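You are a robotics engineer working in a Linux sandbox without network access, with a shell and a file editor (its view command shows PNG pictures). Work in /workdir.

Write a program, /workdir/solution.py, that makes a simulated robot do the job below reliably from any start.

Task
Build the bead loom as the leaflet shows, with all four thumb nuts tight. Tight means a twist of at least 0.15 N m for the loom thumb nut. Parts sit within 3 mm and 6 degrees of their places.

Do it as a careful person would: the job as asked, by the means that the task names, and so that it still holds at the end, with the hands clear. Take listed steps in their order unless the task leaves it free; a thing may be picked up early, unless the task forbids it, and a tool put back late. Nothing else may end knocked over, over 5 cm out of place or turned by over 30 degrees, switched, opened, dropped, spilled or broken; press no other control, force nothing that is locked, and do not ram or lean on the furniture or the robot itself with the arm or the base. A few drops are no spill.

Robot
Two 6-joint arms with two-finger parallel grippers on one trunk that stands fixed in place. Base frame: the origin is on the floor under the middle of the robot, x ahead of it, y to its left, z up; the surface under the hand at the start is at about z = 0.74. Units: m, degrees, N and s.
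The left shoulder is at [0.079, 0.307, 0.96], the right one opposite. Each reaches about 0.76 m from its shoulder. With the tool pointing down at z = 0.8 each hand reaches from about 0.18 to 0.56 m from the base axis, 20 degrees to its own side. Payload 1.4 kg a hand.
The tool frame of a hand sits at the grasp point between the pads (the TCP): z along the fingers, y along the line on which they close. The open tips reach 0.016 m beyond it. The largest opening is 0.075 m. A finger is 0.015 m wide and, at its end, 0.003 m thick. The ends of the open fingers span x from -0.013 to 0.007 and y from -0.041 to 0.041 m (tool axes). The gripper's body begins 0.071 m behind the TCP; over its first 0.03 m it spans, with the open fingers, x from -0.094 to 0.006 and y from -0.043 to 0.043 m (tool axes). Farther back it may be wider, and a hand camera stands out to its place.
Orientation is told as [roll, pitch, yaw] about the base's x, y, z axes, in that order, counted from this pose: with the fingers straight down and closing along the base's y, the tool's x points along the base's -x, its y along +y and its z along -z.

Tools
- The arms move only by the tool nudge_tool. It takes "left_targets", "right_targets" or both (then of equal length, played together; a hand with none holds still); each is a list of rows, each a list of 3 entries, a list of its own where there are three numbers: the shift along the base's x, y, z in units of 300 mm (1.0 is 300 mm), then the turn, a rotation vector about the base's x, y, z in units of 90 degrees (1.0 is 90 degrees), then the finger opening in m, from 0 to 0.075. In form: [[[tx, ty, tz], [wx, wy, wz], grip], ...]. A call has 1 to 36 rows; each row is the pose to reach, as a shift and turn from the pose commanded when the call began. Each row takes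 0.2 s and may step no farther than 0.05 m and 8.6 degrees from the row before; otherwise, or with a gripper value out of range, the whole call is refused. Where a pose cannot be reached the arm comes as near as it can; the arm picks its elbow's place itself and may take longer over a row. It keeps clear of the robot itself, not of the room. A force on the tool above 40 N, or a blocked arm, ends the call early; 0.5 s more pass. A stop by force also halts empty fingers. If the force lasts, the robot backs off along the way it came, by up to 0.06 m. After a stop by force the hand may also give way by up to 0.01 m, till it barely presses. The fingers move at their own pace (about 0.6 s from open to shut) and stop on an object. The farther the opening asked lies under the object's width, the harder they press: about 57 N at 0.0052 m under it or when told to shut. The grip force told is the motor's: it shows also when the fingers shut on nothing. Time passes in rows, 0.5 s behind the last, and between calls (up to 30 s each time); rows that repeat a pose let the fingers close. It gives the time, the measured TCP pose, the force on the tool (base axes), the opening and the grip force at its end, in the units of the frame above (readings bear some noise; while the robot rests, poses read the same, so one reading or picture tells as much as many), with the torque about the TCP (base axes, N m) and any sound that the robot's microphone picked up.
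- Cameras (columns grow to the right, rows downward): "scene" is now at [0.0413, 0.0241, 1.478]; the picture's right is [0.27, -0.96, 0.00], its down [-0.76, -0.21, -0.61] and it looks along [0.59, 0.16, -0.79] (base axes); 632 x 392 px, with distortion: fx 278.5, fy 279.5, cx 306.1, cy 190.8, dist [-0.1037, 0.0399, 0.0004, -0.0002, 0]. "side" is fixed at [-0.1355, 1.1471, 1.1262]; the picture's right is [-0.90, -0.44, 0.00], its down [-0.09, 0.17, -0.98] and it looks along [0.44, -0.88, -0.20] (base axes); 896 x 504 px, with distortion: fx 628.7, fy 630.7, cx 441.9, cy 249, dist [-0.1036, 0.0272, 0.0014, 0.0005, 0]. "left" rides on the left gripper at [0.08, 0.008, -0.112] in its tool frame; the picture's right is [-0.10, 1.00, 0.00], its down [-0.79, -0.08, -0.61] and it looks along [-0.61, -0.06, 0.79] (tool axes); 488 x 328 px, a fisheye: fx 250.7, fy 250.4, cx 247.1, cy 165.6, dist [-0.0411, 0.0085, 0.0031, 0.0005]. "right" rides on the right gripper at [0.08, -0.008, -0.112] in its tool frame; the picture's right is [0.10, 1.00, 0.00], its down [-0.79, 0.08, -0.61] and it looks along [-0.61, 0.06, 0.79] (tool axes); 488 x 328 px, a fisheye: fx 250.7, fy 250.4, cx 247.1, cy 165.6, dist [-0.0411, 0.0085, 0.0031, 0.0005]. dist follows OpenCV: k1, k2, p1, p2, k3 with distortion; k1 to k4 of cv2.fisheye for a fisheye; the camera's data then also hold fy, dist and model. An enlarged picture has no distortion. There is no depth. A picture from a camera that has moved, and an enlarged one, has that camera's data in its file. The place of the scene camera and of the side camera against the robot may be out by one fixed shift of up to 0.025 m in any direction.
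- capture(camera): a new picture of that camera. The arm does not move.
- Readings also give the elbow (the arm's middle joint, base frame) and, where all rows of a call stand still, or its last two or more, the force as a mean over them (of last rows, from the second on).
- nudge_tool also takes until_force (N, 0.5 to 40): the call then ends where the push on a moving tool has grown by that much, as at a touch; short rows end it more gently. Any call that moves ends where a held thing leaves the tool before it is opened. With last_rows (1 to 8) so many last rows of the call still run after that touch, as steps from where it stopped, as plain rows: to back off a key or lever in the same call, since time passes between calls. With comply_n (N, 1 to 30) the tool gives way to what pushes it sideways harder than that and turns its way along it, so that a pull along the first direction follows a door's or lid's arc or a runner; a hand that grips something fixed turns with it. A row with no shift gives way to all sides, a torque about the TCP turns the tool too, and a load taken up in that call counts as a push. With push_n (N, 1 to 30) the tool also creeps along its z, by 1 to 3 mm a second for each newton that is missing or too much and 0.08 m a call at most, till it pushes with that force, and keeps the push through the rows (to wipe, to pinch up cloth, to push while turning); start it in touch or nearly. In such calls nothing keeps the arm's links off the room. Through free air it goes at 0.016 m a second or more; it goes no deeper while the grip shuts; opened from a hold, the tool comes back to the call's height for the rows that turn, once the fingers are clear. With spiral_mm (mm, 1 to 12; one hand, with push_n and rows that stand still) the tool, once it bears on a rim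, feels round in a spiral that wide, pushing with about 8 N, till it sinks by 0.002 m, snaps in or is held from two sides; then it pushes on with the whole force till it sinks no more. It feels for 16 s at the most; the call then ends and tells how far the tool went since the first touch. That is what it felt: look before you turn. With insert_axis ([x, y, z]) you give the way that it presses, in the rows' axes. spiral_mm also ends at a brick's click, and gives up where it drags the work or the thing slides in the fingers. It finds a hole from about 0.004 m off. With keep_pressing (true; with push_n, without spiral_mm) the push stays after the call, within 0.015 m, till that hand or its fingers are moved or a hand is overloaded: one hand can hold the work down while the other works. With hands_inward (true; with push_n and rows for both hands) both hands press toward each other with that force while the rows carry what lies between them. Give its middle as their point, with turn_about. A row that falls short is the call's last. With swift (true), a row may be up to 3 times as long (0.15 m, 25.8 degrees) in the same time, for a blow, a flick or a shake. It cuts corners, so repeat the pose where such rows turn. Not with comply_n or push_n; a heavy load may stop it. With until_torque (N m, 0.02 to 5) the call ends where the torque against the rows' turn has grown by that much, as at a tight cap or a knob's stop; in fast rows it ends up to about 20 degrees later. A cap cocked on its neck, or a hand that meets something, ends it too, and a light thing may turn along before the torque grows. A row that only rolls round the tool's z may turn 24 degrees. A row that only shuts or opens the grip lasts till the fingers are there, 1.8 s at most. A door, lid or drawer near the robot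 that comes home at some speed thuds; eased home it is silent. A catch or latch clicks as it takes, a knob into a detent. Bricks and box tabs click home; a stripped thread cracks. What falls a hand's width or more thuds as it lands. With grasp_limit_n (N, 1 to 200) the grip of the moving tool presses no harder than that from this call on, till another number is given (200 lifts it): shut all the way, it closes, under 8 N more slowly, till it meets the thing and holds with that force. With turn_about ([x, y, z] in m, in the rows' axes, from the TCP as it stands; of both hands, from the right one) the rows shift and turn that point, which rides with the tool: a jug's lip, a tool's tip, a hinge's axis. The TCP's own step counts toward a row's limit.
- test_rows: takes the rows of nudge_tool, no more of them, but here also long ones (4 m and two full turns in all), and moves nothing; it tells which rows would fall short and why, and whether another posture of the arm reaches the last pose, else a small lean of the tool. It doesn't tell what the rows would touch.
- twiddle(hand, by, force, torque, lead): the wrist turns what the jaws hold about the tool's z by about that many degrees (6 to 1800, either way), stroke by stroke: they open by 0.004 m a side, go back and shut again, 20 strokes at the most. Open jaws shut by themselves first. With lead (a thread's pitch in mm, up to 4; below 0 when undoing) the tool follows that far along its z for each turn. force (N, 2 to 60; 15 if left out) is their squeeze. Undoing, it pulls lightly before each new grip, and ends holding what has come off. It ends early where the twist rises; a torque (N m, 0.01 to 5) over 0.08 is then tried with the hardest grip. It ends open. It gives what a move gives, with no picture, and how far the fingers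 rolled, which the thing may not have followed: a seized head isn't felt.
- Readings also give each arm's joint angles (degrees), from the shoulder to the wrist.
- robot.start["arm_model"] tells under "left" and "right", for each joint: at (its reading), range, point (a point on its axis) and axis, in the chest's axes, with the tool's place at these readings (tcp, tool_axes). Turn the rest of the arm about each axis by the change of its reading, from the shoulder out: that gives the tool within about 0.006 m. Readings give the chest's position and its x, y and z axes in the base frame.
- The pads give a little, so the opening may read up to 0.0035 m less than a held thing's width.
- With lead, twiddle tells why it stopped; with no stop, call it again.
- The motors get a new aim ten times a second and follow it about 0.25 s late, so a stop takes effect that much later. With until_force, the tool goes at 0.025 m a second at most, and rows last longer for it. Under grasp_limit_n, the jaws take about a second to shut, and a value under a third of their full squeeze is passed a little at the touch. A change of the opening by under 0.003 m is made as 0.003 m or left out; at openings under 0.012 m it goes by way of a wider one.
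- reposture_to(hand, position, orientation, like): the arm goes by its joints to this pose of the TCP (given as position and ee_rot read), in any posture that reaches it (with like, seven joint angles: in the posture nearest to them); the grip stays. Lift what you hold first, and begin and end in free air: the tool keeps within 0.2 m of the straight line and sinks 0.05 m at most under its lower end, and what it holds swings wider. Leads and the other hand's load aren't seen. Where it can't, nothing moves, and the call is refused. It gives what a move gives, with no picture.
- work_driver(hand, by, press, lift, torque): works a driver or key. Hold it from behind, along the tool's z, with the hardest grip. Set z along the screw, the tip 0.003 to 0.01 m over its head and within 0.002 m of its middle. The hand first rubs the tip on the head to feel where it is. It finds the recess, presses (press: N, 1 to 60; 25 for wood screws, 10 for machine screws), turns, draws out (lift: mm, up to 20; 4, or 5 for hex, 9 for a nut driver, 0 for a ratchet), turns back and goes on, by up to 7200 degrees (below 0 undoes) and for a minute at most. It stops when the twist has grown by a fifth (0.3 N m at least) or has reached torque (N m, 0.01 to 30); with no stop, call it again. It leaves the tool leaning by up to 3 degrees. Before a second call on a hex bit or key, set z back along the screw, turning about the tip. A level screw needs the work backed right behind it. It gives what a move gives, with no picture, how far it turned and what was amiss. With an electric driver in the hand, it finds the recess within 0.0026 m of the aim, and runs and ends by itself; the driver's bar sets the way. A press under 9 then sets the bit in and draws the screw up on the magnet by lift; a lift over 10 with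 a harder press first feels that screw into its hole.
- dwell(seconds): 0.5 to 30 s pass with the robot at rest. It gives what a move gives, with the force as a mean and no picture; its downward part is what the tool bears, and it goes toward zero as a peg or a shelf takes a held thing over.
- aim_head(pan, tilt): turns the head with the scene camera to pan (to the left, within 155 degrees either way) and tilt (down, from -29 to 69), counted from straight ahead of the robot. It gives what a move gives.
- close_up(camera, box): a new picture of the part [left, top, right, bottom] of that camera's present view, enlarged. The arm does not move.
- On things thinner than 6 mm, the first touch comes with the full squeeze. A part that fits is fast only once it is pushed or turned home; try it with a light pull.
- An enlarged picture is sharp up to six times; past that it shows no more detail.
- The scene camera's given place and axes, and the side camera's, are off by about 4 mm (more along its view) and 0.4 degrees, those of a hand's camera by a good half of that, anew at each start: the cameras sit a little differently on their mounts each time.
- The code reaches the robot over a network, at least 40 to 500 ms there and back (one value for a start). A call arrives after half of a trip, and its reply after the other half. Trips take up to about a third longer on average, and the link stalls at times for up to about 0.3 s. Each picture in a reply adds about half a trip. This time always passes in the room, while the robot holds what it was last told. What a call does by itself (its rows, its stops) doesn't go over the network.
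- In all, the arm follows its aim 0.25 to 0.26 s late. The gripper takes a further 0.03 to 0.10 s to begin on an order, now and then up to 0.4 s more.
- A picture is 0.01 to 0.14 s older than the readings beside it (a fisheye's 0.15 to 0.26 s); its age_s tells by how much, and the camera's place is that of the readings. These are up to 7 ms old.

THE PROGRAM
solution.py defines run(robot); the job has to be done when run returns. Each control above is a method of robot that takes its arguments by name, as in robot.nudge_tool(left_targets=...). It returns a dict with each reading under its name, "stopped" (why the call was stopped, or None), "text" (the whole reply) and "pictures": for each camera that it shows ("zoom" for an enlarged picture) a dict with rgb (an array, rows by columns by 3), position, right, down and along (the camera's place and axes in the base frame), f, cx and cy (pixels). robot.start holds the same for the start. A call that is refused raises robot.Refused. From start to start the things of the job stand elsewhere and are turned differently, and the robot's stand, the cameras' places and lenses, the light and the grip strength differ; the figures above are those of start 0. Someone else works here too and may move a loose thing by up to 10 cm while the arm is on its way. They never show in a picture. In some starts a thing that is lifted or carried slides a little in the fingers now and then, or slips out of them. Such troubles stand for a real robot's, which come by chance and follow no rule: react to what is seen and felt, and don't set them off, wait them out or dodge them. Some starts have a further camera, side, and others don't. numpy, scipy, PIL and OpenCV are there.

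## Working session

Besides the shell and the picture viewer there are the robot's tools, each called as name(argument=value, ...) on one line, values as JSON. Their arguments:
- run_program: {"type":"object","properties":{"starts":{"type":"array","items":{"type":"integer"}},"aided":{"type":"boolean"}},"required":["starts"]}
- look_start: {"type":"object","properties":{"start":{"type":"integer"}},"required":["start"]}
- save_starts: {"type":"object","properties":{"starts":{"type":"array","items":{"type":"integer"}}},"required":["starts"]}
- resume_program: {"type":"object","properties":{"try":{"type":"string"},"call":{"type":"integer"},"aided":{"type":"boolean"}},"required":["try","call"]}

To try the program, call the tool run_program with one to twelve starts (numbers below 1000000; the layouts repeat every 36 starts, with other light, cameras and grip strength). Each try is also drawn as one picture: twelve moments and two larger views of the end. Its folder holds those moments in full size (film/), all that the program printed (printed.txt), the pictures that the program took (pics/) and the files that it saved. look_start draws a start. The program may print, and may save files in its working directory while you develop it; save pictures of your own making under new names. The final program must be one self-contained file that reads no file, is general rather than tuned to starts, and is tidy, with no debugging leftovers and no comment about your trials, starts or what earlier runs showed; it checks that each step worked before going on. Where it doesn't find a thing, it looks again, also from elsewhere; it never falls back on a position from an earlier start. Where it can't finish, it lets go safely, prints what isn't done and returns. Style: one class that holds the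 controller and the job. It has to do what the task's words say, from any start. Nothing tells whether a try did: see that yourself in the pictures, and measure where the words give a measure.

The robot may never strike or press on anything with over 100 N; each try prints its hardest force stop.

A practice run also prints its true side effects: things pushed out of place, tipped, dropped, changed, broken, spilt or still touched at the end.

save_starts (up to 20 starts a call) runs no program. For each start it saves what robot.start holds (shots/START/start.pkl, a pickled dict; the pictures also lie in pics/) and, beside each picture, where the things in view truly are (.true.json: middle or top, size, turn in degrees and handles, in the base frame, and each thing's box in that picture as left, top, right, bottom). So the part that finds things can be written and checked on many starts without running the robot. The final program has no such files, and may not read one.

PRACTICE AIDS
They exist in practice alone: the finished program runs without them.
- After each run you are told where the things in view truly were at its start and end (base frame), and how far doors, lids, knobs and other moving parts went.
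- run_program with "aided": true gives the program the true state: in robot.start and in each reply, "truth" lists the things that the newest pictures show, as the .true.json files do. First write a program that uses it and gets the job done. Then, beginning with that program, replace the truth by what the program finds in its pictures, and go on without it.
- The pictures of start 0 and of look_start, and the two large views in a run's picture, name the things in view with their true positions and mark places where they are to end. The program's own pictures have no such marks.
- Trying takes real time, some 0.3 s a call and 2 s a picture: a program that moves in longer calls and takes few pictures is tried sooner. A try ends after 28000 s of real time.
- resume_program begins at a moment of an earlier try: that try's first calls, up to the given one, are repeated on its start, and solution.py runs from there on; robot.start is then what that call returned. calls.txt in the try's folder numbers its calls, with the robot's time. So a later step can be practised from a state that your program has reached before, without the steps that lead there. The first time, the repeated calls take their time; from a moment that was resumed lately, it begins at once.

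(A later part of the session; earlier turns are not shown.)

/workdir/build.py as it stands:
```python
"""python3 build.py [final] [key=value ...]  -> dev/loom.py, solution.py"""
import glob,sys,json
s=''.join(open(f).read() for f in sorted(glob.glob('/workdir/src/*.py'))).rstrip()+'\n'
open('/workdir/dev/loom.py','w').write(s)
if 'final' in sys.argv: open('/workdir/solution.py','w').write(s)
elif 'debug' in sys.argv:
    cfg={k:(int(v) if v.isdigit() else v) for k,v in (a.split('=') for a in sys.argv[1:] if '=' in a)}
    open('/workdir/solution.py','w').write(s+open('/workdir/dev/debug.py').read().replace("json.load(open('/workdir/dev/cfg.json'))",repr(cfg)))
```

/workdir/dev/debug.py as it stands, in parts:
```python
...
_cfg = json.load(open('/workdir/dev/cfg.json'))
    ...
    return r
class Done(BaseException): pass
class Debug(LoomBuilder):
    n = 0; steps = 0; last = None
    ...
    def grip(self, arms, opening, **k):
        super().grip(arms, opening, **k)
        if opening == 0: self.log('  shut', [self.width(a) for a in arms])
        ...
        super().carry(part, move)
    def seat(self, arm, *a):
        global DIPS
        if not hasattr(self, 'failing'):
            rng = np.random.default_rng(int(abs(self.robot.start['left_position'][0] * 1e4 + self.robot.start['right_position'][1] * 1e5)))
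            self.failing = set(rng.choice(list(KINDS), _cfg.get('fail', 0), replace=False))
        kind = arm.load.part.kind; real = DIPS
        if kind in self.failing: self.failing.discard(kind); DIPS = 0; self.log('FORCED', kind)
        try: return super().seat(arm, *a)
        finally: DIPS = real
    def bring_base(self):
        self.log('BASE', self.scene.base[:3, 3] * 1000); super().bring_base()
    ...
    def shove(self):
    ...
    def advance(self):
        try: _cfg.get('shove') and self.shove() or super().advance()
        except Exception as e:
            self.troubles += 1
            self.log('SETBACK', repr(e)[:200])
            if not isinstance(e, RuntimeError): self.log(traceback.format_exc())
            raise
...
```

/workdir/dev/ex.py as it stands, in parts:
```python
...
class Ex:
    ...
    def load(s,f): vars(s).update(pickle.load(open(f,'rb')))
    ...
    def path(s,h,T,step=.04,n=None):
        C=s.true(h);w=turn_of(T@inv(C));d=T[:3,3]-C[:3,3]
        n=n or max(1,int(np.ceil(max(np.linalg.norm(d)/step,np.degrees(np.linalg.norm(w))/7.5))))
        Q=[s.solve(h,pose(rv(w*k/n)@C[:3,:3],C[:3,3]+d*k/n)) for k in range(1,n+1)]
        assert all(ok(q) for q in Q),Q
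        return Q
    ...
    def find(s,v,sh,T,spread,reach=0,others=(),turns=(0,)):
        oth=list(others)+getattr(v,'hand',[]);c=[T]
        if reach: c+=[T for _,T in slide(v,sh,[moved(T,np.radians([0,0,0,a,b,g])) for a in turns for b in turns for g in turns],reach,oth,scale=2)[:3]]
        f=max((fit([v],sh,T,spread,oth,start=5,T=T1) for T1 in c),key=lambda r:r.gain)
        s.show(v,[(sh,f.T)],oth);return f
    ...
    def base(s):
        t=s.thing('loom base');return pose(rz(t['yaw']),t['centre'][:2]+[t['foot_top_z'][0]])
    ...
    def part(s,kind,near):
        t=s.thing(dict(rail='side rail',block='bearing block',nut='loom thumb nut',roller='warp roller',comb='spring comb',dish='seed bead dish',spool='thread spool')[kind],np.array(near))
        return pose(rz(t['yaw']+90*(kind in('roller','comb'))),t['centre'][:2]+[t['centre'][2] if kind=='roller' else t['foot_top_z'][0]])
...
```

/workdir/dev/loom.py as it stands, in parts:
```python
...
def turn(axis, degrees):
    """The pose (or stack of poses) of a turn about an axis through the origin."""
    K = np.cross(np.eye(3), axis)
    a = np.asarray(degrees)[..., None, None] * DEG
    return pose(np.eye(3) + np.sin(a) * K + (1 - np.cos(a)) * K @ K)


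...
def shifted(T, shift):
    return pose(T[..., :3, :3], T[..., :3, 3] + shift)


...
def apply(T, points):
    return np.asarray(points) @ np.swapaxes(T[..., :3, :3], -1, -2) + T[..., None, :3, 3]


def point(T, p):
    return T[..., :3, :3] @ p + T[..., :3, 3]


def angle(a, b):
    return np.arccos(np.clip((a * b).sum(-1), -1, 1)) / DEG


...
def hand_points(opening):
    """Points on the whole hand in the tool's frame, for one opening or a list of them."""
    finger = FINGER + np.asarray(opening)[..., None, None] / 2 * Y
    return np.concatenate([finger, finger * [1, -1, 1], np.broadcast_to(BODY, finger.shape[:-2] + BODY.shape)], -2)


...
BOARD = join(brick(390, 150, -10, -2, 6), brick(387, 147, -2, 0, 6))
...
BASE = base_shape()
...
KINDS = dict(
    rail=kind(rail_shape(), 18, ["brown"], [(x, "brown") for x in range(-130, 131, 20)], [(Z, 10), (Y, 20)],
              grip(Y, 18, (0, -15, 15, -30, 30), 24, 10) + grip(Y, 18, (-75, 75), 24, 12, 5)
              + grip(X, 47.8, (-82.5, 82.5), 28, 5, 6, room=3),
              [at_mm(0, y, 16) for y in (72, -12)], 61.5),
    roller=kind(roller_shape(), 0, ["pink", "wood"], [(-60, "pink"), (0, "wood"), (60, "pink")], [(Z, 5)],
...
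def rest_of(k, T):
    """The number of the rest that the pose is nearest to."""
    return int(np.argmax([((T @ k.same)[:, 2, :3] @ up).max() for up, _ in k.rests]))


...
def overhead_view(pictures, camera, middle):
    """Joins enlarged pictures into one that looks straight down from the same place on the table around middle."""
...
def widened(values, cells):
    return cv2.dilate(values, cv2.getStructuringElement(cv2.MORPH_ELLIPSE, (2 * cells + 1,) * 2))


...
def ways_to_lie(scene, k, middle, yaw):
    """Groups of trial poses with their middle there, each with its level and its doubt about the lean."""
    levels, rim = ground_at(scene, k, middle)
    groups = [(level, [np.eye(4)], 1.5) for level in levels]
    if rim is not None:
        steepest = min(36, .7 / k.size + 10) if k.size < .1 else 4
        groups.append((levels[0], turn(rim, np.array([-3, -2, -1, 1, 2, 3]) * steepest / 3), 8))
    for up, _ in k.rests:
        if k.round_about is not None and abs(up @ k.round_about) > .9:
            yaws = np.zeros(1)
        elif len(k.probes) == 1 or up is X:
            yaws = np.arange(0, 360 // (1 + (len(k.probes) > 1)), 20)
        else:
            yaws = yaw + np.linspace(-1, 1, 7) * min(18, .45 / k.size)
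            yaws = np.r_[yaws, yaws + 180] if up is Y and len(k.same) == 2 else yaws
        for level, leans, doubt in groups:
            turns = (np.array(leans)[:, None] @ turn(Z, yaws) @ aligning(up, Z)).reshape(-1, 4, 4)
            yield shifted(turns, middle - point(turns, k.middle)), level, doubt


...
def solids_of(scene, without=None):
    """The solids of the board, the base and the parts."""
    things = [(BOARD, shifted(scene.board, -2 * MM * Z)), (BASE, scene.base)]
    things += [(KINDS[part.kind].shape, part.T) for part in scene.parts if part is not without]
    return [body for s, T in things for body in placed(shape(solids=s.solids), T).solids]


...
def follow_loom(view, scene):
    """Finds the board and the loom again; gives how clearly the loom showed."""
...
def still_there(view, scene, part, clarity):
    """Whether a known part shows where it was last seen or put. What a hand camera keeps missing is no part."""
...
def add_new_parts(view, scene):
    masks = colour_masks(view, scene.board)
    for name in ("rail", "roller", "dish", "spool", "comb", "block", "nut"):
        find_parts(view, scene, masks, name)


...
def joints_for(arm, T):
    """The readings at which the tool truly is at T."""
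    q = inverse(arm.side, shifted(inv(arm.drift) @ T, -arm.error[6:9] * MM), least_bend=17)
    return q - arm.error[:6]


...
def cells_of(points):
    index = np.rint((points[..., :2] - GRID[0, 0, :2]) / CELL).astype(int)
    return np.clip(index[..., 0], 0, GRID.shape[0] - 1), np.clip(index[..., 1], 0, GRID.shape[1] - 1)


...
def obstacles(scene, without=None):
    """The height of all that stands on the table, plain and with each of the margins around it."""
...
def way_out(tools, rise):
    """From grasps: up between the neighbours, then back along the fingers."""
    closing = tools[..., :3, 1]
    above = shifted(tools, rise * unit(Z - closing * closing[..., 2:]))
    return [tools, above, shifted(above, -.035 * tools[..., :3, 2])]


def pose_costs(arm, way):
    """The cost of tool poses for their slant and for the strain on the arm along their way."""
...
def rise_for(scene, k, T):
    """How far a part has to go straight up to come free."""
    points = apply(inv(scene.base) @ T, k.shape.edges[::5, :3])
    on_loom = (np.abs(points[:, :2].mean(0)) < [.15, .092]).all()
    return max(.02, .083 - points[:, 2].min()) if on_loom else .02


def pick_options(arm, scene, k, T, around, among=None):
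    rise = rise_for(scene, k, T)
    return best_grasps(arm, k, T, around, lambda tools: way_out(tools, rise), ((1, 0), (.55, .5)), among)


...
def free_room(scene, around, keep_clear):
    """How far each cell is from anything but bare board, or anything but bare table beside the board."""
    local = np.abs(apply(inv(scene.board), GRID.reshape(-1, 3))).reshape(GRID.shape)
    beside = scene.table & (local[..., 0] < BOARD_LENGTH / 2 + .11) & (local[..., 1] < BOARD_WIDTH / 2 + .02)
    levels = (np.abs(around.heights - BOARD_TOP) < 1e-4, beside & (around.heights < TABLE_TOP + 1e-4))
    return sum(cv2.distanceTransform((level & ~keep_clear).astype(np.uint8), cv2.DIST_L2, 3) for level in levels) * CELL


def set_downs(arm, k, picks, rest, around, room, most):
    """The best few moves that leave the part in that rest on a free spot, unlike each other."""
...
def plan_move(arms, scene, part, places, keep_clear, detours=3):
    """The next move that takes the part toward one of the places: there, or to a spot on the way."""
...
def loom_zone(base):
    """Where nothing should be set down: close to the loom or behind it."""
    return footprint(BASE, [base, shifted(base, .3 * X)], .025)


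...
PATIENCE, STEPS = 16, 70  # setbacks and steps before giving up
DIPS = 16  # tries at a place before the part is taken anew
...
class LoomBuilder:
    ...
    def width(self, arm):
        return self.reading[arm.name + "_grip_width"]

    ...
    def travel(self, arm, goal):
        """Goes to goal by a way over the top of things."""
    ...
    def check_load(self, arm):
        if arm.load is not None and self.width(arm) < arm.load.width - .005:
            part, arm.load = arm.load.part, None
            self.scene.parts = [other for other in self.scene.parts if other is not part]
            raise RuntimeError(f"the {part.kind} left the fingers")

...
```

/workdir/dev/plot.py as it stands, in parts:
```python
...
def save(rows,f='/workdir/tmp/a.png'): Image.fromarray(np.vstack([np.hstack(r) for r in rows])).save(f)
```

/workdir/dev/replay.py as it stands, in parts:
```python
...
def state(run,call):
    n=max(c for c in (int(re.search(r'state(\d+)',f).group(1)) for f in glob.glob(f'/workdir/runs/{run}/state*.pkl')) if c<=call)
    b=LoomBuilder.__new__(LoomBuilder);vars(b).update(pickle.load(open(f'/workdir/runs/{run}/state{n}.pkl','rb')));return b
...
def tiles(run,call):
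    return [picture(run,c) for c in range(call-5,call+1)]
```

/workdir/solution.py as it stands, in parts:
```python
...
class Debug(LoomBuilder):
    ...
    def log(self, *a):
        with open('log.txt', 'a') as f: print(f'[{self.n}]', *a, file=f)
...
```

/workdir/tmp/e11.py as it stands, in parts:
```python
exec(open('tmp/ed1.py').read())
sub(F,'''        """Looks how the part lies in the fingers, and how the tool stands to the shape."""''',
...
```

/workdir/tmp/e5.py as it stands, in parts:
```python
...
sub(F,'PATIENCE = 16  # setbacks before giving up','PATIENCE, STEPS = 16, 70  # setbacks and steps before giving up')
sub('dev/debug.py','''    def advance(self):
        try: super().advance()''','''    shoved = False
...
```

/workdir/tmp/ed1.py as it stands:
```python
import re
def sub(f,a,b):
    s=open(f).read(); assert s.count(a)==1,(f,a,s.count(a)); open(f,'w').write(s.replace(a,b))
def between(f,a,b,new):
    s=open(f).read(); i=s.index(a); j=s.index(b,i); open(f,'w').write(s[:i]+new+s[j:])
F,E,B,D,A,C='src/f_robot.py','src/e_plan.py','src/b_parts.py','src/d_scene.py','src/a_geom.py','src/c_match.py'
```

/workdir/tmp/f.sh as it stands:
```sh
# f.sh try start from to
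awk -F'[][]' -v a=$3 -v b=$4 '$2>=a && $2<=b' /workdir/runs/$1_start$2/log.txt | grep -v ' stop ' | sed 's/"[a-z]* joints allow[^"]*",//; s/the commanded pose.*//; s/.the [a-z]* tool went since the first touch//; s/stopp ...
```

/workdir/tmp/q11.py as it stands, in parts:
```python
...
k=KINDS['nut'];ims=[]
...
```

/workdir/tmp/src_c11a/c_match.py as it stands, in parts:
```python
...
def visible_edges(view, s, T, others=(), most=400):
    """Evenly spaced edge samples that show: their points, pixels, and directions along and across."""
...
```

```bash
cd /workdir && bash tmp/f.sh 034 60 304 380 200 | grep -v settle | head -50; awk '$1>=309 && $1<=312' runs/034_start60/motion.txt | cut -c1-200; python3 - <<'E'
from PIL import Image
import glob
fs=[f'runs/034_start60/s{n:04d}.jpg' for n in (318,336)]
o=Image.new('RGB',(1464,488*2))
for i,f in enumerate(fs): o.paste(Image.open(f).crop((380,230,1112,718)),(i*732,0))
for i,n in enumerate((320,338,347)): o.paste(Image.open(f'runs/034_start60/v{n:04d}.jpg'),(i*488,488))
o.save('tmp/o.png')
E
```

```text
[304] SURVEY t 592 16 base [453. 7.7 747.4] [1.1 0.1 -88.8] gone [] new []
[304] CARRY rail [554.7 188.3 750.3] -> 0 left cost 4.9 tilt 35 grasp [-36.1 0. 30.1] q [-15. 36. 110. -1. 10. 13.] [-23. 53. 72. 37. -30. -61.]
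[306] world s0.48 n297 [-1. 0.8 -0.5 -0. -0.1 0.7]
[306] near s0.55 n195 [0.6 -0.2 -0.4 -0.8 0.1 0.3]
[308] feel -0.3 [0.6 0.6 -0.3 -0.3 -0. 0.1] [-0.2, -0.4, -0.1]
[309] shut [0.0173]
[311] SETBACK RuntimeError('the rail left the fingers')
[318] SURVEY t 620 16 base [450. 7.7 747.2] [-2.1 0.1 -88.8] gone [] new ['rail[557.9 14.1 751.4]m0.74']
[318] CARRY rail [557.9 14.1 751.4] -> 0 left cost 1.6 tilt 27 grasp [-35. 0. 31.1] q [-25. 55. 70. 33. -17. -63.] [-26. 60. 57. 52. -22. -61.]
[320] world s0.30 n196 [-5.2 -6. -1.4 0.1 -1.6 0.5]
[320] near s0.31 n216 [0.8 -3.7 0.7 -4.5 -0. -0. ]
[320] SETBACK RuntimeError('the rail does not lie as it was seen')
[327] SURVEY t 654 16 base [449.9 7.7 747.1] [-2.2 0.1 -88.8] gone [] new []
[327] CARRY rail [557.9 14.1 751.4] -> 0 left cost 2.0 tilt 32 grasp [-5.5 0. 30.6] q [-27. 57. 69. 30. -21. -60.] [-27. 61. 56. 49. -26. -58.]
[329] world s0.27 n215 [-2.1 -9.1 10.1 1.8 0.9 0.5]
[329] near s0.32 n208 [0.2 -4.7 1.8 -1.4 -1.2 -0.1]
[329] SETBACK RuntimeError('the rail does not lie as it was seen')
[336] SURVEY t 675 16 base [450. 7.7 747.1] [-2.2 0.1 -88.8] gone [('rail', None)] new ['rail[559.3 -81.4 752. ]m0.64']
[336] CARRY rail [559.3 -81.4 752. ] -> 0 right cost 2.0 tilt 23 grasp [31.5 0. 32.5] q [12. 55. 77. 34. 18. -100.] [22. 63. 58. 54. 20. -112.]
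[338] world s0.32 n288 [-8. -4.1 -10.9 -0. -4.1 -0.2]
[338] near s0.35 n208 [0.5 -0.8 -0.4 -0.8 -1.8 0.6]
[338] SETBACK RuntimeError('the rail does not lie as it was seen')
[345] SURVEY t 705 16 base [450. 7.7 747. ] [-2.2 0.1 -88.8] gone [('rail', None)] new ['rail[555. 105.7 752.8]m0.64']
[345] CARRY rail [555. 105.7 752.8] -> 0 left cost 1.7 tilt 19 grasp [30.2 0. 30.7] q [-9. 50. 84. 32. -13. 100.] [-20. 58. 65. 52. -14. 112.]
[347] world s0.33 n317 [-6.5 2.7 -5.1 0.4 -2.4 0.2]
[347] near s0.31 n262 [-0.3 0.7 1.2 -0.4 -1. -0.1]
[347] SETBACK RuntimeError('the rail does not lie as it was seen')
[354] SURVEY t 736 16 base [450. 7.7 747. ] [-2.2 0.1 -88.8] gone [('rail', None)] new ['rail[558.5 -33.9 750.2]m0.67']
[354] CARRY rail [571.2 -239.1 750. ] -> 0 right cost 5.9 tilt 40 grasp [9.7 0. 28. ] q [9. 44. 99. -2. -6. -6.] [29. 65. 52. 43. 36. 56.]
[356] world s0.42 n299 [-0.8 -0.2 -0. -0.2 -0.1 -0.3]
[356] near s0.53 n169 [-0.3 -0.1 -0.1 -0.2 0.1 0. ]
[358] feel -1.8 [-0.4 -0.4 -1.8 -0. -0.1 0. ] [-2.6, -0.6, 0.7]
[359] shut [0.0173]
[362] held s0.45 n131 [-0.5 -0.2 0.8 -0. -0. 0.1]
[362] world s0.41 n117 [-6.4 8.2 -5. 0.8 -0.4 -0.3]
[362] SETBACK RuntimeError('the loom is not where it was')
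[365] feel 1.9 [-2.6 -0.4 1.6 -0.2 0.6 0.1] [-0.8, -0.1, 1.9]
[374] SURVEY t 785 16 base [450. 7.7 746.9] [-2.2 0. -88.8] gone [('rail', None), ('rail', None)] new ['rail[566.8 -239.5 749.9]m1.02', 'rail[661.1 -237.3 752. ]m0.72']
[374] END 250 MB 193 s cpu

309 1 0 0 1 0 0 0 0 0 0 0.5125 0.1975 0.7818 0.0 -36.2 2.1 -0.5 0.1 0.3
310 1 0 1 2 0.007431 -0.01346 0.093612 0.004875 -0.009023 -0.007225 0.5038 0.1972 0.7959 1.0 -34.6 1.1 -0.2 0.0 -2.7
311 1 1 1 19 0.016374 -0.489122 0.2283 0.018042 0.001284 -1.005698 0.5195 0.0506 0.8782 2.0 -35.3 -89.4 1.6 -0.9 0.9
312 1 0 0 23 -1.132419 1.535661 0.408077 0.171734 0.453221 1.440067 0.1834 0.5121 0.9999 1.0 -1.1 45.1 -0.2 0.4 0.2
```

View /workdir/tmp/o.png

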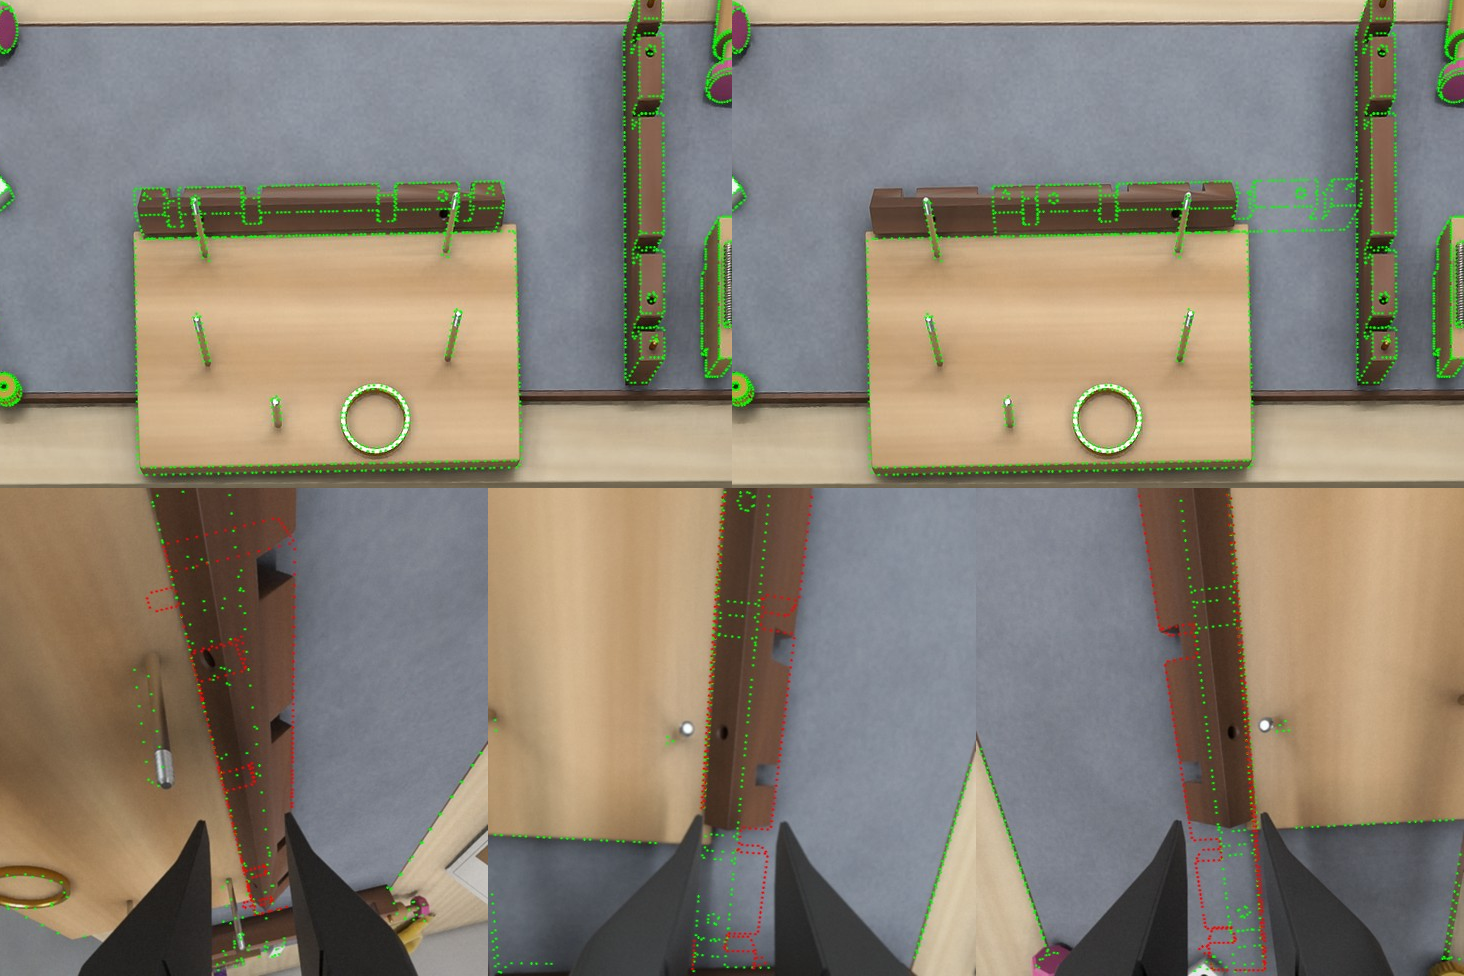

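```bash
cd /workdir && cat > tmp/u6.py <<'E'
import re,glob,numpy as np
for d in sorted(glob.glob('runs/0*_start*')):
    try: L=open(d+'/log.txt').read().split('\n');M={int(l.split()[0]):l.split() for l in open(d+'/motion.txt')}
    except: continue
    for i,l in enumerate(L):
        if 'left the fingers' in l and 'SETBACK' in l:
            n=int(l[1:l.index(']')]);c=next((x for x in L[i::-1] if 'CARRY' in x),'');st=L[i-1] if 'stop' in L[i-1] else ''
            sh=next((int(x[1:x.index(']')]) for x in L[i::-1] if 'shut' in x),0)
            nx=next((x for x in L[i:] if 'SURVEY' in x),'')
            m=M.get(n,['']*14);m0=M.get(sh,['']*14)
            print(d[5:],n,'+%d'%(n-sh),c.split()[2] if c else '',re.findall(r'row \d+',st),m[4],m0[11:14],m[11:14],re.sub(r' +',' ',nx[nx.find('new'):])[:50])
E
python3 tmp/u6.py | tr -d "'" | cut -c1-170
```

```text
020_start4 686 +2 nut [row 6] 32 [0.4006, 0.3897, 0.7665] [0.4011, 0.3618, 0.8798] new [nut[407.6 471.4 754. ]m0.73]
024_start16 399 +2 block [row 27] 27 [0.6891, -0.3512, 0.7612] [0.4354, -0.267, 0.7949] new [block[ 440.3 -246.4 750. ]m0.98]
024_start3 686 +1 nut [row 2] 2 [0.4622, -0.3077, 0.7705] [0.4594, -0.3068, 0.79] new [nut[ 431.9 -309.5 750. ]m0.75]
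029_start11 570 +2 nut [row 5] 22 [0.4012, 0.3337, 0.7582] [0.4116, 0.3088, 0.8691] new []
029_start11 683 +2 nut [row 5] 9 [0.4708, 0.2469, 0.7693] [0.4965, 0.171, 0.8729] new [dish[537.6 230.5 750.1]m0.85, nut[490.8 20
029_start15 133 +2 rail [row 5] 18 [0.56, -0.2304, 0.7764] [0.5443, -0.2122, 0.882] new [rail[ 565.5 -240.8 750. ]m0.97]
029_start19 169 +2 roller [row 1] 10 [0.5253, 0.3022, 0.7734] [0.5267, 0.3004, 0.8035] new [roller[532.2 288.3 765.1]m0.93]
032_start50 561 +2 nut [row 10] 16 [0.5136, -0.3582, 0.7696] [0.4842, -0.1879, 0.8922] new [nut[ 504.4 -267.2 764. ]m0.86]
033_start42 140 +2 rail [row 3] 18 [0.5579, 0.2451, 0.7811] [0.5567, 0.2435, 0.9023] new [rail[573.9 258. 750.1]m0.99]
033_start50 384 +2 block [row 4] 25 [0.6457, -0.3634, 0.7691] [0.6117, -0.3447, 0.8905] new [block[ 663.5 -390.1 750.1]m0.98]
033_start55 735 +2 nut [row 4] 18 [0.2971, 0.1752, 0.7681] [0.3017, 0.1661, 0.8653] new []
034_start48 72 +2 rail [row 5] 13 [0.6138, -0.1248, 0.7813] [0.6093, -0.1921, 0.8517] new [rail[ 619.2 -116.1 750. ]m0.96]
034_start48 393 +2 rail [row 4] 19 [0.5261, 0.2968, 0.771] [0.5279, 0.2828, 0.8991] new [rail[549.2 312.4 749.8]m1.02]
034_start53 195 +2 rail [row 4] 18 [0.4896, -0.2315, 0.7781] [0.4919, -0.2171, 0.9031] new [rail[ 478. -210.9 750.8]m1.00]
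034_start53 297 +2 rail [row 4] 18 [0.4447, -0.2277, 0.7773] [0.4445, -0.2211, 0.9061] new [rail[ 470.1 -219.8 759.7]m1.04, comb[ 381.
034_start57 112 +2 rail [row 4] 18 [0.426, -0.2283, 0.7794] [0.4288, -0.2248, 0.9071] new [rail[ 439.6 -218.9 750.8]m0.97]
034_start60 214 +2 rail [row 4] 18 [0.5278, 0.1929, 0.78] [0.5241, 0.1865, 0.9099] new [rail[554.7 188.3 750.3]m0.99]
034_start60 311 +2 rail [row 19] 19 [0.5125, 0.1975, 0.7818] [0.5195, 0.0506, 0.8782] new [rail[557.9 14.1 751.4]m0.74]
```

```bash
cd /workdir && export OMP_NUM_THREADS=1 OPENBLAS_NUM_THREADS=1 && python3 - <<'E'
exec(open('tmp/ed1.py').read())
sub(D,'''        steepest = min(36, .7 / k.size + 10) if k.size < .1 else 4
''','''        span = k.size if k.size < .03 else .015 + (k.size - .015) * abs(rim @ turn(Z, yaw)[:3, 1])
        steepest = min(36, .7 / span + 10) if span < .1 else 4
''')
E
python3 build.py; cat src/c_match.py; cat > tmp/u7.py <<'E'
import sys;sys.path.insert(0,'dev')
from replay import *
import time
np.set_printoptions(precision=1,suppress=True,linewidth=200)
def draw(view, items, im=None, col=(0, 255, 0)):
    im = view.rgb.copy() if im is None else im
    for s, T, others in items:
        for u in visible_edges(view, s, T, others).pixels:
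            cv2.circle(im, tuple(int(v) for v in np.rint(u * 8)), 5, col, -1, cv2.LINE_AA, 3)
    return im
def resurvey(run,before,call,lost):
    b=state(run,before);S=b.scene
    if lost is not None:
        p=min(S.parts,key=lambda p:norm(p.T[:3,3]*1000-lost));S.parts=[q for q in S.parts if q is not p]
    v=overhead_view(tiles(run,call),S.head,S.middle);old=list(S.parts);t=time.time()
    cl=follow_loom(v,S);S.parts=[p for p in S.parts if still_there(v,S,p,cl)];add_new_parts(v,S)
    print(run,call,f'{time.time()-t:.0f}s clarity {cl:.2f}',S.base[:3,3]*1000,Rotation.from_matrix(S.base[:3,:3]).as_euler('xyz',degrees=True))
    for p in S.parts:
        if not any(p is q for q in old): print('  ',p.kind,point(p.T,KINDS[p.kind].middle)*1000,p.T[:3,2],f'{p.score:.2f} {p.merit:.2f}')
    return b,v,draw(v,[(BASE,S.base,solids_of(S)[len(BOARD.solids)+len(BASE.solids):])]+[(KINDS[p.kind].shape,p.T,solids_of(S,p)) for p in S.parts])
if __name__=='__main__':
    b,v,im=resurvey('034_start60',304,318,[554.7,188.3,750.3]);Image.fromarray(im).crop((380,230,1112,718)).save('tmp/o.png')
    S=b.scene;p=S.parts[-1];m=plan_move(b.arms,S,p,[0],loom_zone(S.base));print(m.cost,getattr(m,'place',0),KINDS['rail'].grasps.widths[m.grasp])
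E
python3 tmp/u7.py
```

```text
# ----------------------------------------------------------------------------- fitting outlines
# A view is a picture without distortion: rgb, f, centre, the camera's pose T, and tone, which is the
# log of brightness and colour, or NaN where nothing is seen.

def camera_pose(picture):
    u, _, vt = np.linalg.svd(np.array([picture["right"], picture["down"], picture["along"]]).T)
    return pose(u @ vt, picture["position"])


def make_view(rgb, f, centre, T):
    mix = np.array([[.3, .5, .2], [1.2, -1.2, 0], [.5, .5, -1]], np.float32)
    tone = cv2.GaussianBlur(np.log(rgb.astype(np.float32) + 20) @ mix.T, (0, 0), .8)
    return Record(rgb=rgb, tone=tone, f=f, centre=np.array(centre, float), T=T)


def project(view, points):
    c = (points - view.T[:3, 3]) @ view.T[:3, :3]
    return c[..., :2] / np.maximum(c[..., 2:], 1e-3) * view.f + view.centre


def unproject(view, pixels, z):
    """Where the rays through these pixels reach the height z."""
    flat = (np.asarray(pixels, float) - view.centre) / view.f
    rays = np.concatenate([flat, np.ones_like(flat[..., :1])], -1) @ view.T[:3, :3].T
    return view.T[:3, 3] + rays * (z - view.T[2, 3]) / rays[..., 2:]


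def hidden(points, eye, solids, margin):
    """Which points lie behind one of the solids, grown by margin, as seen from eye."""
    result = np.zeros(len(points), bool)
    for body in solids:
        gap = points @ body.planes[:, :3].T + body.planes[:, 3] - margin
        rate = (eye - points) @ body.planes[:, :3].T
        t = -gap / np.where(np.abs(rate) < 1e-12, 1e-12, rate)
        enters, leaves = np.where(rate < 0, t, 0).max(1), np.where(rate >= 0, t, 1).min(1)
        result |= np.maximum(enters, 0) < np.minimum(leaves, 1)
    return result


def in_line_of_sight(view, s, T, solids):
    """Those of the solids that could hide some of the shape."""
    pixels = project(view, apply(T, s.edges[::7, :3]))
    low, high = pixels.min(0) - 40, pixels.max(0) + 40
    spans = [project(view, body.points) for body in solids]
    return [body for body, u in zip(solids, spans) if (u.min(0) < high).all() and (u.max(0) > low).all()]


def visible_edges(view, s, T, others=(), most=400):
    """Evenly spaced edge samples that show: their points, pixels, and directions along and across."""
    e, eye = s.edges, point(inv(T), view.T[:3, 3])
    rays = unit(eye - e[:, :3])
    faces1, faces2 = (rays * e[:, 6:9]).sum(1), (rays * e[:, 9:12]).sum(1)
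    e = e[np.where(e[:, 12] > 0, faces1 * faces2 < 0, np.maximum(faces1, faces2) > .05)]
    points = apply(T, e[:, :3])
    pixels = project(view, points)
    steps = project(view, points + e[:, 3:6] @ T[:3, :3].T) - pixels
    in_view = (pixels > 3).all(1) & (pixels < np.array(view.tone.shape[1::-1]) - 4).all(1)
    length = np.cumsum(norm(steps, axis=1) * in_view)
    i = np.flatnonzero(np.diff(np.floor(length / max(3, length.max(initial=0) / most)), prepend=0))
    i = i[~hidden(e[i, :3], eye, s.solids, -.9 * MM)]
    i = i[~hidden(points[i], view.T[:3, 3], others, -1 * MM)]
    along = unit(steps[i])
    return Record(points=points[i], pixels=pixels[i], along=along, across=along[:, ::-1] * [-1, 1], count=len(i))


def edge_strength(view, edges, reach):
    """How clearly (0 to 1) the picture has a matching edge at each offset across each sample."""
    offsets = np.arange(-reach - 1, reach + 2)[:, None, None] * edges.across[:, None, None]
    grid = edges.pixels[:, None, None] + offsets + np.array([[-2], [0], [2]]) * edges.along[:, None, None]
    tone = cv2.remap(view.tone, grid.astype(np.float32).reshape(edges.count, -1, 2), None, cv2.INTER_LINEAR,
                     borderMode=cv2.BORDER_REPLICATE).reshape(edges.count, -1, 3, 3)
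    across = norm((tone[:, 2:] - tone[:, :-2]).mean(2), axis=-1) / 2
    along = norm(tone[:, 1:-1, 2] - tone[:, 1:-1, 0], axis=-1) / 4
    strength = np.fmax(across - along, 0)
    return strength / (strength + .07)


def shares(edges):
    """Weights under which samples that fall on the same edge of the picture count once together."""
    squares = cdist(edges.pixels, edges.pixels, "sqeuclidean")
    return 1 / (np.exp(-squares / 6) * (edges.along @ edges.along.T) ** 2).sum(1)


def pixel_rates(view, edges, pivot):
    """How far each sample moves across its edge for a step of the shape's pose."""
    c = (edges.points - view.T[:3, 3]) @ view.T[:3, :3]
    depth = -(edges.across * c[:, :2]).sum(1) / c[:, 2]
    rates = np.c_[edges.across, depth] * view.f / c[:, 2:] @ view.T[:3, :3].T
    return np.c_[rates, np.cross(edges.points - pivot, rates)]


def fit(views, s, expected, deviation, others=(), start=None, scatter=4.):
    """The pose of a shape whose edges lie best on those of the views, near the expected pose.

    Many trial poses, scattered by some pixels about start, climb the edge strength together.
    deviation is a spread or an information matrix. The score is the mean strength of the edges,
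    and gain how much more strength they gather than chance would give.
    """
    T = expected if start is None else start
    prior = np.diag(deviation ** -2.) if deviation.ndim == 1 else deviation
    random = np.random.default_rng(0)
    screens = [in_line_of_sight(view, s, T, others) for view in views]
    for wide in [scatter] * (scatter > 2) + [min(scatter, 2), 0]:
        reach = int(3 * wide + 5)
        shown = [(view, visible_edges(view, s, T, screen)) for view, screen in zip(views, screens)]
        shown = [(view, edges) for view, edges in shown if edges.count]
        n = sum(edges.count for _, edges in shown)
        if n < 8:
            return Record(T=T, score=0., gain=0., count=n, information=prior)
        J = np.vstack([pixel_rates(view, edges, T[:3, 3]) for view, edges in shown])
        weights = np.concatenate([shares(edges) for _, edges in shown])
        strength = np.vstack([edge_strength(view, edges, reach) for view, edges in shown]) * weights[:, None]
        JJ, home = (J[:, :, None] * J[:, None]).reshape(n, 36), step_to(T, expected)
        cloud = np.linalg.cholesky(inv(J.T @ J / n / (wide ** 2 / 3 + 1e-6) + prior))
        steps = random.standard_normal((40 if wide else 1, 6)) @ cloud.T
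        steps[0] = 0
        rows = np.arange(n) * (2 * reach + 1)
        for blur in (2, 1.3, .8) if wide > 2 else (1.2, .7) if wide else (.6,):
            smooth = gaussian_filter1d(strength, blur, axis=1, mode="nearest")
            smooth, slope = smooth.ravel(), np.gradient(smooth, axis=1).ravel()
            for _ in range(6):
                offset = np.clip(steps @ J.T + reach, 0, 2 * reach - 1e-6)
                i, part = offset.astype(int) + rows, offset % 1
                value = smooth[i] + (smooth[i + 1] - smooth[i]) * part
                pull = (slope[i] + (slope[i + 1] - slope[i]) * part) @ J / 2 + (home - steps) @ prior
                information = (value @ JJ).reshape(-1, 6, 6) / (2 * blur ** 2 + 3) + prior
                steps = steps + 1.5 * np.linalg.solve(information, pull[..., None])[..., 0]
        gains = value.sum(1) - (((steps - home) @ prior) * (steps - home)).sum(1)
        best = gains.argmax()
        T = moved(T, steps[best])
    return Record(T=T, score=value[best].sum() / (weights.sum() + 5), gain=gains[best] - strength.mean() * n,
                  count=weights.sum(), information=information[best])


def unevenness(view, s, T, middle, size):
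    """How much the picture around middle varies within the areas that the shape's edges mark off.

    Unlike a fit's score, this grows with each edge of the picture that the pose leaves unexplained.
    It is measured twice: with the pixels on the edges shared out among the areas, and with them set apart.
    """
    centre, half = project(view, middle), int(1.2 * size * view.f / norm(middle - view.T[:3, 3])) + 3
    tone = cv2.getRectSubPix(view.tone, (2 * half + 1,) * 2, centre.tolist())
    looks = np.dstack([tone, np.log(np.hypot(*np.gradient(tone, axis=(0, 1))).sum(-1) + .01) / 5])
    edges, overall = visible_edges(view, s, T), np.cov(looks.reshape(-1, 4).T)
    strokes = np.rint((edges.pixels[:, None] - centre + half + edges.along[:, None] * [[-3], [3]]) * 8).astype(np.int32)
    totals = np.zeros(2)
    for thickness in (1, 2):
        blank = cv2.polylines(np.ones(tone.shape[:2], np.uint8), strokes, False, 0, thickness, shift=3)
        areas = cv2.connectedComponents(blank, connectivity=4)[1]
        if thickness == 1:
            areas = areas[tuple(distance_transform_edt(areas == 0, return_distances=False, return_indices=True))]
        for area in np.unique(areas):
            own = looks[areas == area] - looks[areas == area].mean(0)
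            scatter = (own.T @ own + 6 * overall) / (len(own) + 6) + np.eye(4) * .015 ** 2
            totals[thickness - 1] += len(own) * np.linalg.slogdet(scatter)[1]
    return totals / areas.size


def edge_maps(view, scale):
    """Edge strength in twelve directions, in a picture that is smaller by scale."""
    kept = vars(view).setdefault("maps", {})
    if scale not in kept:
        small = cv2.resize(view.tone, None, fx=1 / scale, fy=1 / scale, interpolation=cv2.INTER_AREA)
        small = cv2.GaussianBlur(small, (0, 0), .5)
        gx, gy = cv2.Sobel(small, -1, 1, 0) / 8, cv2.Sobel(small, -1, 0, 1) / 8
        xx, xy, yy = (gx * gx).sum(-1), (gx * gy).sum(-1), (gy * gy).sum(-1)
        maps = []
        for a in np.arange(0, 180, 15) * DEG:
            c, s = np.float32(np.cos(a)), np.float32(np.sin(a))
            across = np.abs(c * c * xx + 2 * c * s * xy + s * s * yy)
            g = np.fmax(np.sqrt(across) - 2 * np.sqrt(np.abs(xx + yy - across)), 0) ** 2
            g = g / (g + .03 ** 2)
            maps.append(g - .7 * cv2.blur(g, (9, 9)))
        kept[scale] = np.array(maps)
    return kept[scale]


def slide(view, s, poses, reach, others=(), scale=2):
    """Each pose shifted across the view, by reach pixels at most, to where it matches best; best first."""
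    maps, r = edge_maps(view, scale), int(reach / scale) + 1
    others = in_line_of_sight(view, s, poses[0], others)
    shown = [(T, visible_edges(view, s, T, others, 150)) for T in poses]
    shown = [(T, edges, np.rint((edges.pixels + .5) / scale - .5).astype(int)) for T, edges in shown if edges.count]
    if not shown:
        return [(0., poses[0])]
    every = np.vstack([cells for _, _, cells in shown])
    low, high = np.maximum(every.min(0) - r, 0), every.max(0) + r + 1
    patch = np.pad(maps[:, low[1]:high[1], low[0]:high[0]], ((0, 0), (r, r + 1), (r, r + 1)))
    windows = np.lib.stride_tricks.sliding_window_view(patch, (2 * r + 1, 2 * r + 1), (1, 2))
    found = []
    for T, edges, cells in shown:
        ways = np.rint(np.arctan2(edges.across[:, 1], edges.across[:, 0]) / DEG / 15).astype(int) % 12
        total = windows[ways, cells[:, 1] - low[1], cells[:, 0] - low[0]].sum(0)
        total = cv2.GaussianBlur(total, (0, 0), .7) / (edges.count + 10)
        row, column = np.unravel_index(total.argmax(), total.shape)
        depth = (edges.points.mean(0) - view.T[:3, 3]) @ view.T[:3, 2]
        shift = view.T[:3, :2] @ [column - r, row - r] * scale * depth / view.f
        found.append((total.max(), shifted(T, shift)))
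    return sorted(found, key=lambda match: -match[0])


034_start60 318 2s clarity 0.60 [450.    7.7 747.2] [ -2.1   0.1 -88.8]
   rail [558.1  12.5 767.7] [ 0.8  0.  -0.6] 0.50 0.76Traceback (most recent call last):
  File "/workdir/tmp/u7.py", line 23, in <module>
    S=b.scene;p=S.parts[-1];m=plan_move(b.arms,S,p,[0],loom_zone(S.base));print(m.cost,getattr(m,'place',0),KINDS['rail'].grasps.widths[m.grasp])
                                                                                                                                        ^^^^^^^
AttributeError: 'types.SimpleNamespace' object has no attribute 'grasp'
```

View /workdir/tmp/o.png

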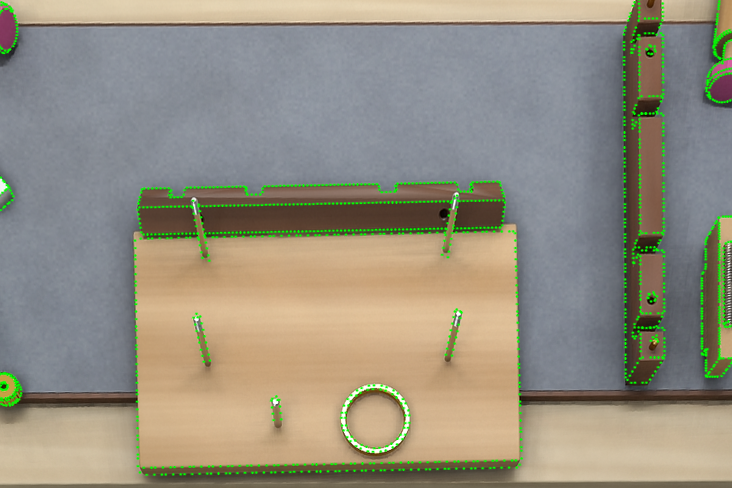

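```bash
cd /workdir && export OMP_NUM_THREADS=1 OPENBLAS_NUM_THREADS=1 && cat > tmp/u8.py <<'E'
import sys;sys.path.insert(0,'tmp')
from u7 import *
b,v,im=resurvey('034_start60',304,318,[554.7,188.3,750.3]);S=b.scene;p=S.parts[-1];k=KINDS['rail'];g=k.grasps;ar=obstacles(S,p)
print(rest_of(k,p.T),rise_for(S,k,p.T))
for a in b.arms:
    a.mishaps=[]
    pk=pick_options(a,S,k,p.T,ar);print(a.name,np.isfinite(pk.costs).sum(),pk.costs.min())
    tools=((p.T@k.same)[:,None]@g.tools).reshape(-1,4,4);way=way_out(tools,rise_for(S,k,p.T));c=pose_costs(a,way)
    rows=[]
    for j in np.flatnonzero(np.isfinite(c)):
        i=j%len(g.tools);pts=apply(tools[j],hand_points(g.widths[i]+1.1*g.rooms[i]))
        gaps=[pts[:,2]-h[cells_of(pts)] for h in (ar.heights,ar.widened[0])]
        rows.append((-gaps[1].min(),round(g.widths[i]*1000),round(float(angle(tools[j][:3,2],-Z))),round(c[j]+g.costs[i],1),round(gaps[0].min()*1000,1),round(gaps[1].min()*1000,1),hand_points(.05)[gaps[1].argmin()]*1000,joints_for(a,tools[j]).round()))
    print(len(rows))
    for r in sorted(rows,key=lambda r:r[0])[:5]:print(r[1:])
    room=free_room(S,ar,loom_zone(S.base))
    for r in k.rests: print([(round(m.cost,1),m.end[:3,3]*1000) for m in set_downs(a,k,pk,r,ar,room,3)])
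E
python3 tmp/u8.py 2>&1 | sed 's/np.float64//g' | cut -c1-200
```

```text
034_start60 318 1s clarity 0.60 [450.    7.7 747.2] [ -2.1   0.1 -88.8]
   rail [558.1  12.5 767.7] [ 0.8  0.  -0.6] 0.50 0.76
1 0.02
left 0 inf
0
[]
[]
right 0 inf
0
[]
[]
```

```bash
cd /workdir && python3 - <<'E'
exec(open('tmp/ed1.py').read())
between('dev/debug.py','    def seat(self, arm, *a):','    def bring_base(self):','''    PLANS = [dict(fail=['rail1', 'dish1', 'nut1'], drop=['roller1', 'comb2', 'block1', 'block4', 'nut3', 'spool1']),
             dict(fail=['roller1', 'spool1', 'block1'], drop=['comb1', 'block3', 'nut1', 'nut4', 'dish1']),
             dict(fail=['comb1', 'nut2'], drop=['roller2', 'block2', 'block4', 'nut1', 'nut4', 'spool1']),
             dict(fail=['rail1', 'block2'], drop=['comb2', 'block1', 'nut2', 'nut4', 'dish1'])]
    def seat(self, arm, goal, place, room):
        global DIPS
        if not hasattr(self, 'counts'):
            self.counts, self.skips, self.row = {}, {}, 0
            self.plan = dict(fail=[], drop=[])
            if _cfg.get('plans'): self.plan = self.PLANS[int(np.argmin([abs(self.robot.start['left_position'][1] - y) + abs(self.robot.start['right_position'][0] - x) for y, x in PLAN_KEYS]))]
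        kind = arm.load.part.kind; real = DIPS; self.counts[kind] = self.counts.get(kind, 0) + 1; tag = f'{kind}{self.counts[kind]}'
        if tag in self.plan['drop']:
            self.travel(arm, shifted(goal, Z * (KINDS[kind].entry + .018)) @ inv(arm.load.T))
            self.log('DROP', tag, place); load, arm.load = arm.load, None
            self.grip([arm], self.width(arm) + .006); self.grip([arm], 0); arm.load = load; self.check_load(arm)
        if tag in self.plan['fail']: DIPS = 0; self.log('FORCED', tag)
        try: return super().seat(arm, goal, place, room)
        finally: DIPS = real
    def undone(self):
        out = []
        for name, free in super().undone():
            n = getattr(self, 'skips', {}).get(name, 0)
            if name == 'nut': free = [p for p in free if any(q.kind == 'block' and q.place == p for q in self.scene.parts)] if getattr(self, 'skips', {}).get('block') else free
            if len(free) > n or name == 'nut' and len(self.tight) < sum(p.kind == 'nut' and p.place is not None for p in self.scene.parts): out.append((name, free))
        return out
''')
sub('dev/debug.py','''        try: _cfg.get('shove') and self.shove() or super().advance()
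        except Exception as e:
''','''        name = self.undone()[0][0]
        try: _cfg.get('shove') and self.shove() or super().advance(); self.row = 0
        except Exception as e:
            self.row = getattr(self, 'row', 0) + 1 + ('no loose' in str(e))
            if _cfg.get('plans') and self.row >= 4 and hasattr(self, 'skips'): self.skips[name] = self.skips.get(name, 0) + 1; self.row = 0; self.log('SKIP', name)
''')
sub('dev/debug.py','''class Done(BaseException): pass''','''class Done(BaseException): pass
if _cfg.get('plans'): PATIENCE, STEPS = 60, 110''')
E
head -c 300 runs/034_start48/log.txt; python3 - <<'E'
import pickle,glob
for s in (48,53,57,60):
    print(s,open(f'/workdir/runs/034_start{s}/motion.txt').readline()[:100])
E
grep -n "start" dev/debug.py | cut -c1-120; ls runs/034_start48/pics | head -4
```

```text
[18]   mount s0.59 n225 [-4.9 -2.4  0.9 -0.  -0.1 -0. ]
[20]   world s0.51 n293 [-3.4 -8.2 -4.4  1.8  2.9  0.4]
[22]   world s0.52 n254 [ 0.1  1.6  0.9 -0.4  0.3 -0.4]
[24]   world s0.50 n292 [-0.2  0.4 -2.4  0.5  0.2 -0. ]
[26]   world s0.52 n290 [ 2.  -3.1  0.8 -0.2 -0.3 -0.1]
[28]   world s0.54 n48 1 1 0 0 8 -0.228244 0.106942 0.112044 -0.008278 -0.009977 0.502282 0.1892 0.4995 1.0005 -0.1 -0.1 45
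53 1 1 0 0 8 -0.311578 0.230275 0.113711 -0.007059 -0.00699 0.50228 0.1897 0.5008 1.0001 0.0 0.0 44.8 0
57 1 1 0 0 8 -0.324338 0.251438 -0.017867 -0.005768 -0.006927 0.503395 0.1907 0.4999 0.9998 0.0 -0.3 45
60 1 1 0 0 8 -0.306578 0.226275 0.112377 -0.007227 -0.009535 0.502288 0.1893 0.5007 1.0005 0.1 -0.2 44.
10:def fit(views, s, expected, deviation, others=(), start=None, scatter=4.):
11:    r = _fit(views, s, expected, deviation, others, start, scatter)
43:        if 'spiral_mm' in kw: self.log('  spiral', [l for l in r['text'].split('\n') if not l.startswith(('left_', 'r
87:            k = KINDS[part.kind]; T = move.start @ k.grasps.tools[move.grasp]; G = move.goal @ k.grasps.tools[move.gr
100:            if _cfg.get('plans'): self.plan = self.PLANS[int(np.argmin([abs(self.robot.start['left_position'][1] - y
139:        S = self.scene; rng = np.random.default_rng(int(abs(self.robot.start['left_position'][0] * 1e4 + self.robot.
163:    if robot.start.get('pictures') and robot.start['t'] == 0: d = Debug(robot)
166:        d.robot, d.reading, d.resumed, d.steps, d.troubles = robot, robot.start, True, 1, 0
000_left.json
000_left.png
000_right.json
000_right.png
```

```bash
cd /workdir && python3 - <<'E'
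exec(open('tmp/ed1.py').read())
import json
keys=[json.load(open(f'runs/034_start{s}/pics/000_left.json'))['position']+json.load(open(f'runs/034_start{s}/pics/000_right.json'))['position'] for s in (48,53,57,60)]
print(keys)
sub('dev/debug.py',"""int(np.argmin([abs(self.robot.start['left_position'][1] - y) + abs(self.robot.start['right_position'][0] - x) for y, x in PLAN_KEYS]))""",
 """int(norm(np.array(%r) - np.r_[self.robot.start['pictures']['left']['position'], self.robot.start['pictures']['right']['position']], axis=1).argmin())"""%keys)
E
python3 build.py debug plans=1 && python3 -c "
import solution
print(solution.PATIENCE)"
```

```text
[[0.1794, 0.4731, 1.0815, 0.1856, -0.4629, 1.1329], [0.204, 0.4367, 1.0808, 0.2385, -0.2412, 1.0823], [0.2079, 0.4314, 1.1184, 0.2435, -0.2341, 1.0823], [0.2011, 0.4376, 1.0816, 0.2412, -0.2377, 1.0822]]
60
```

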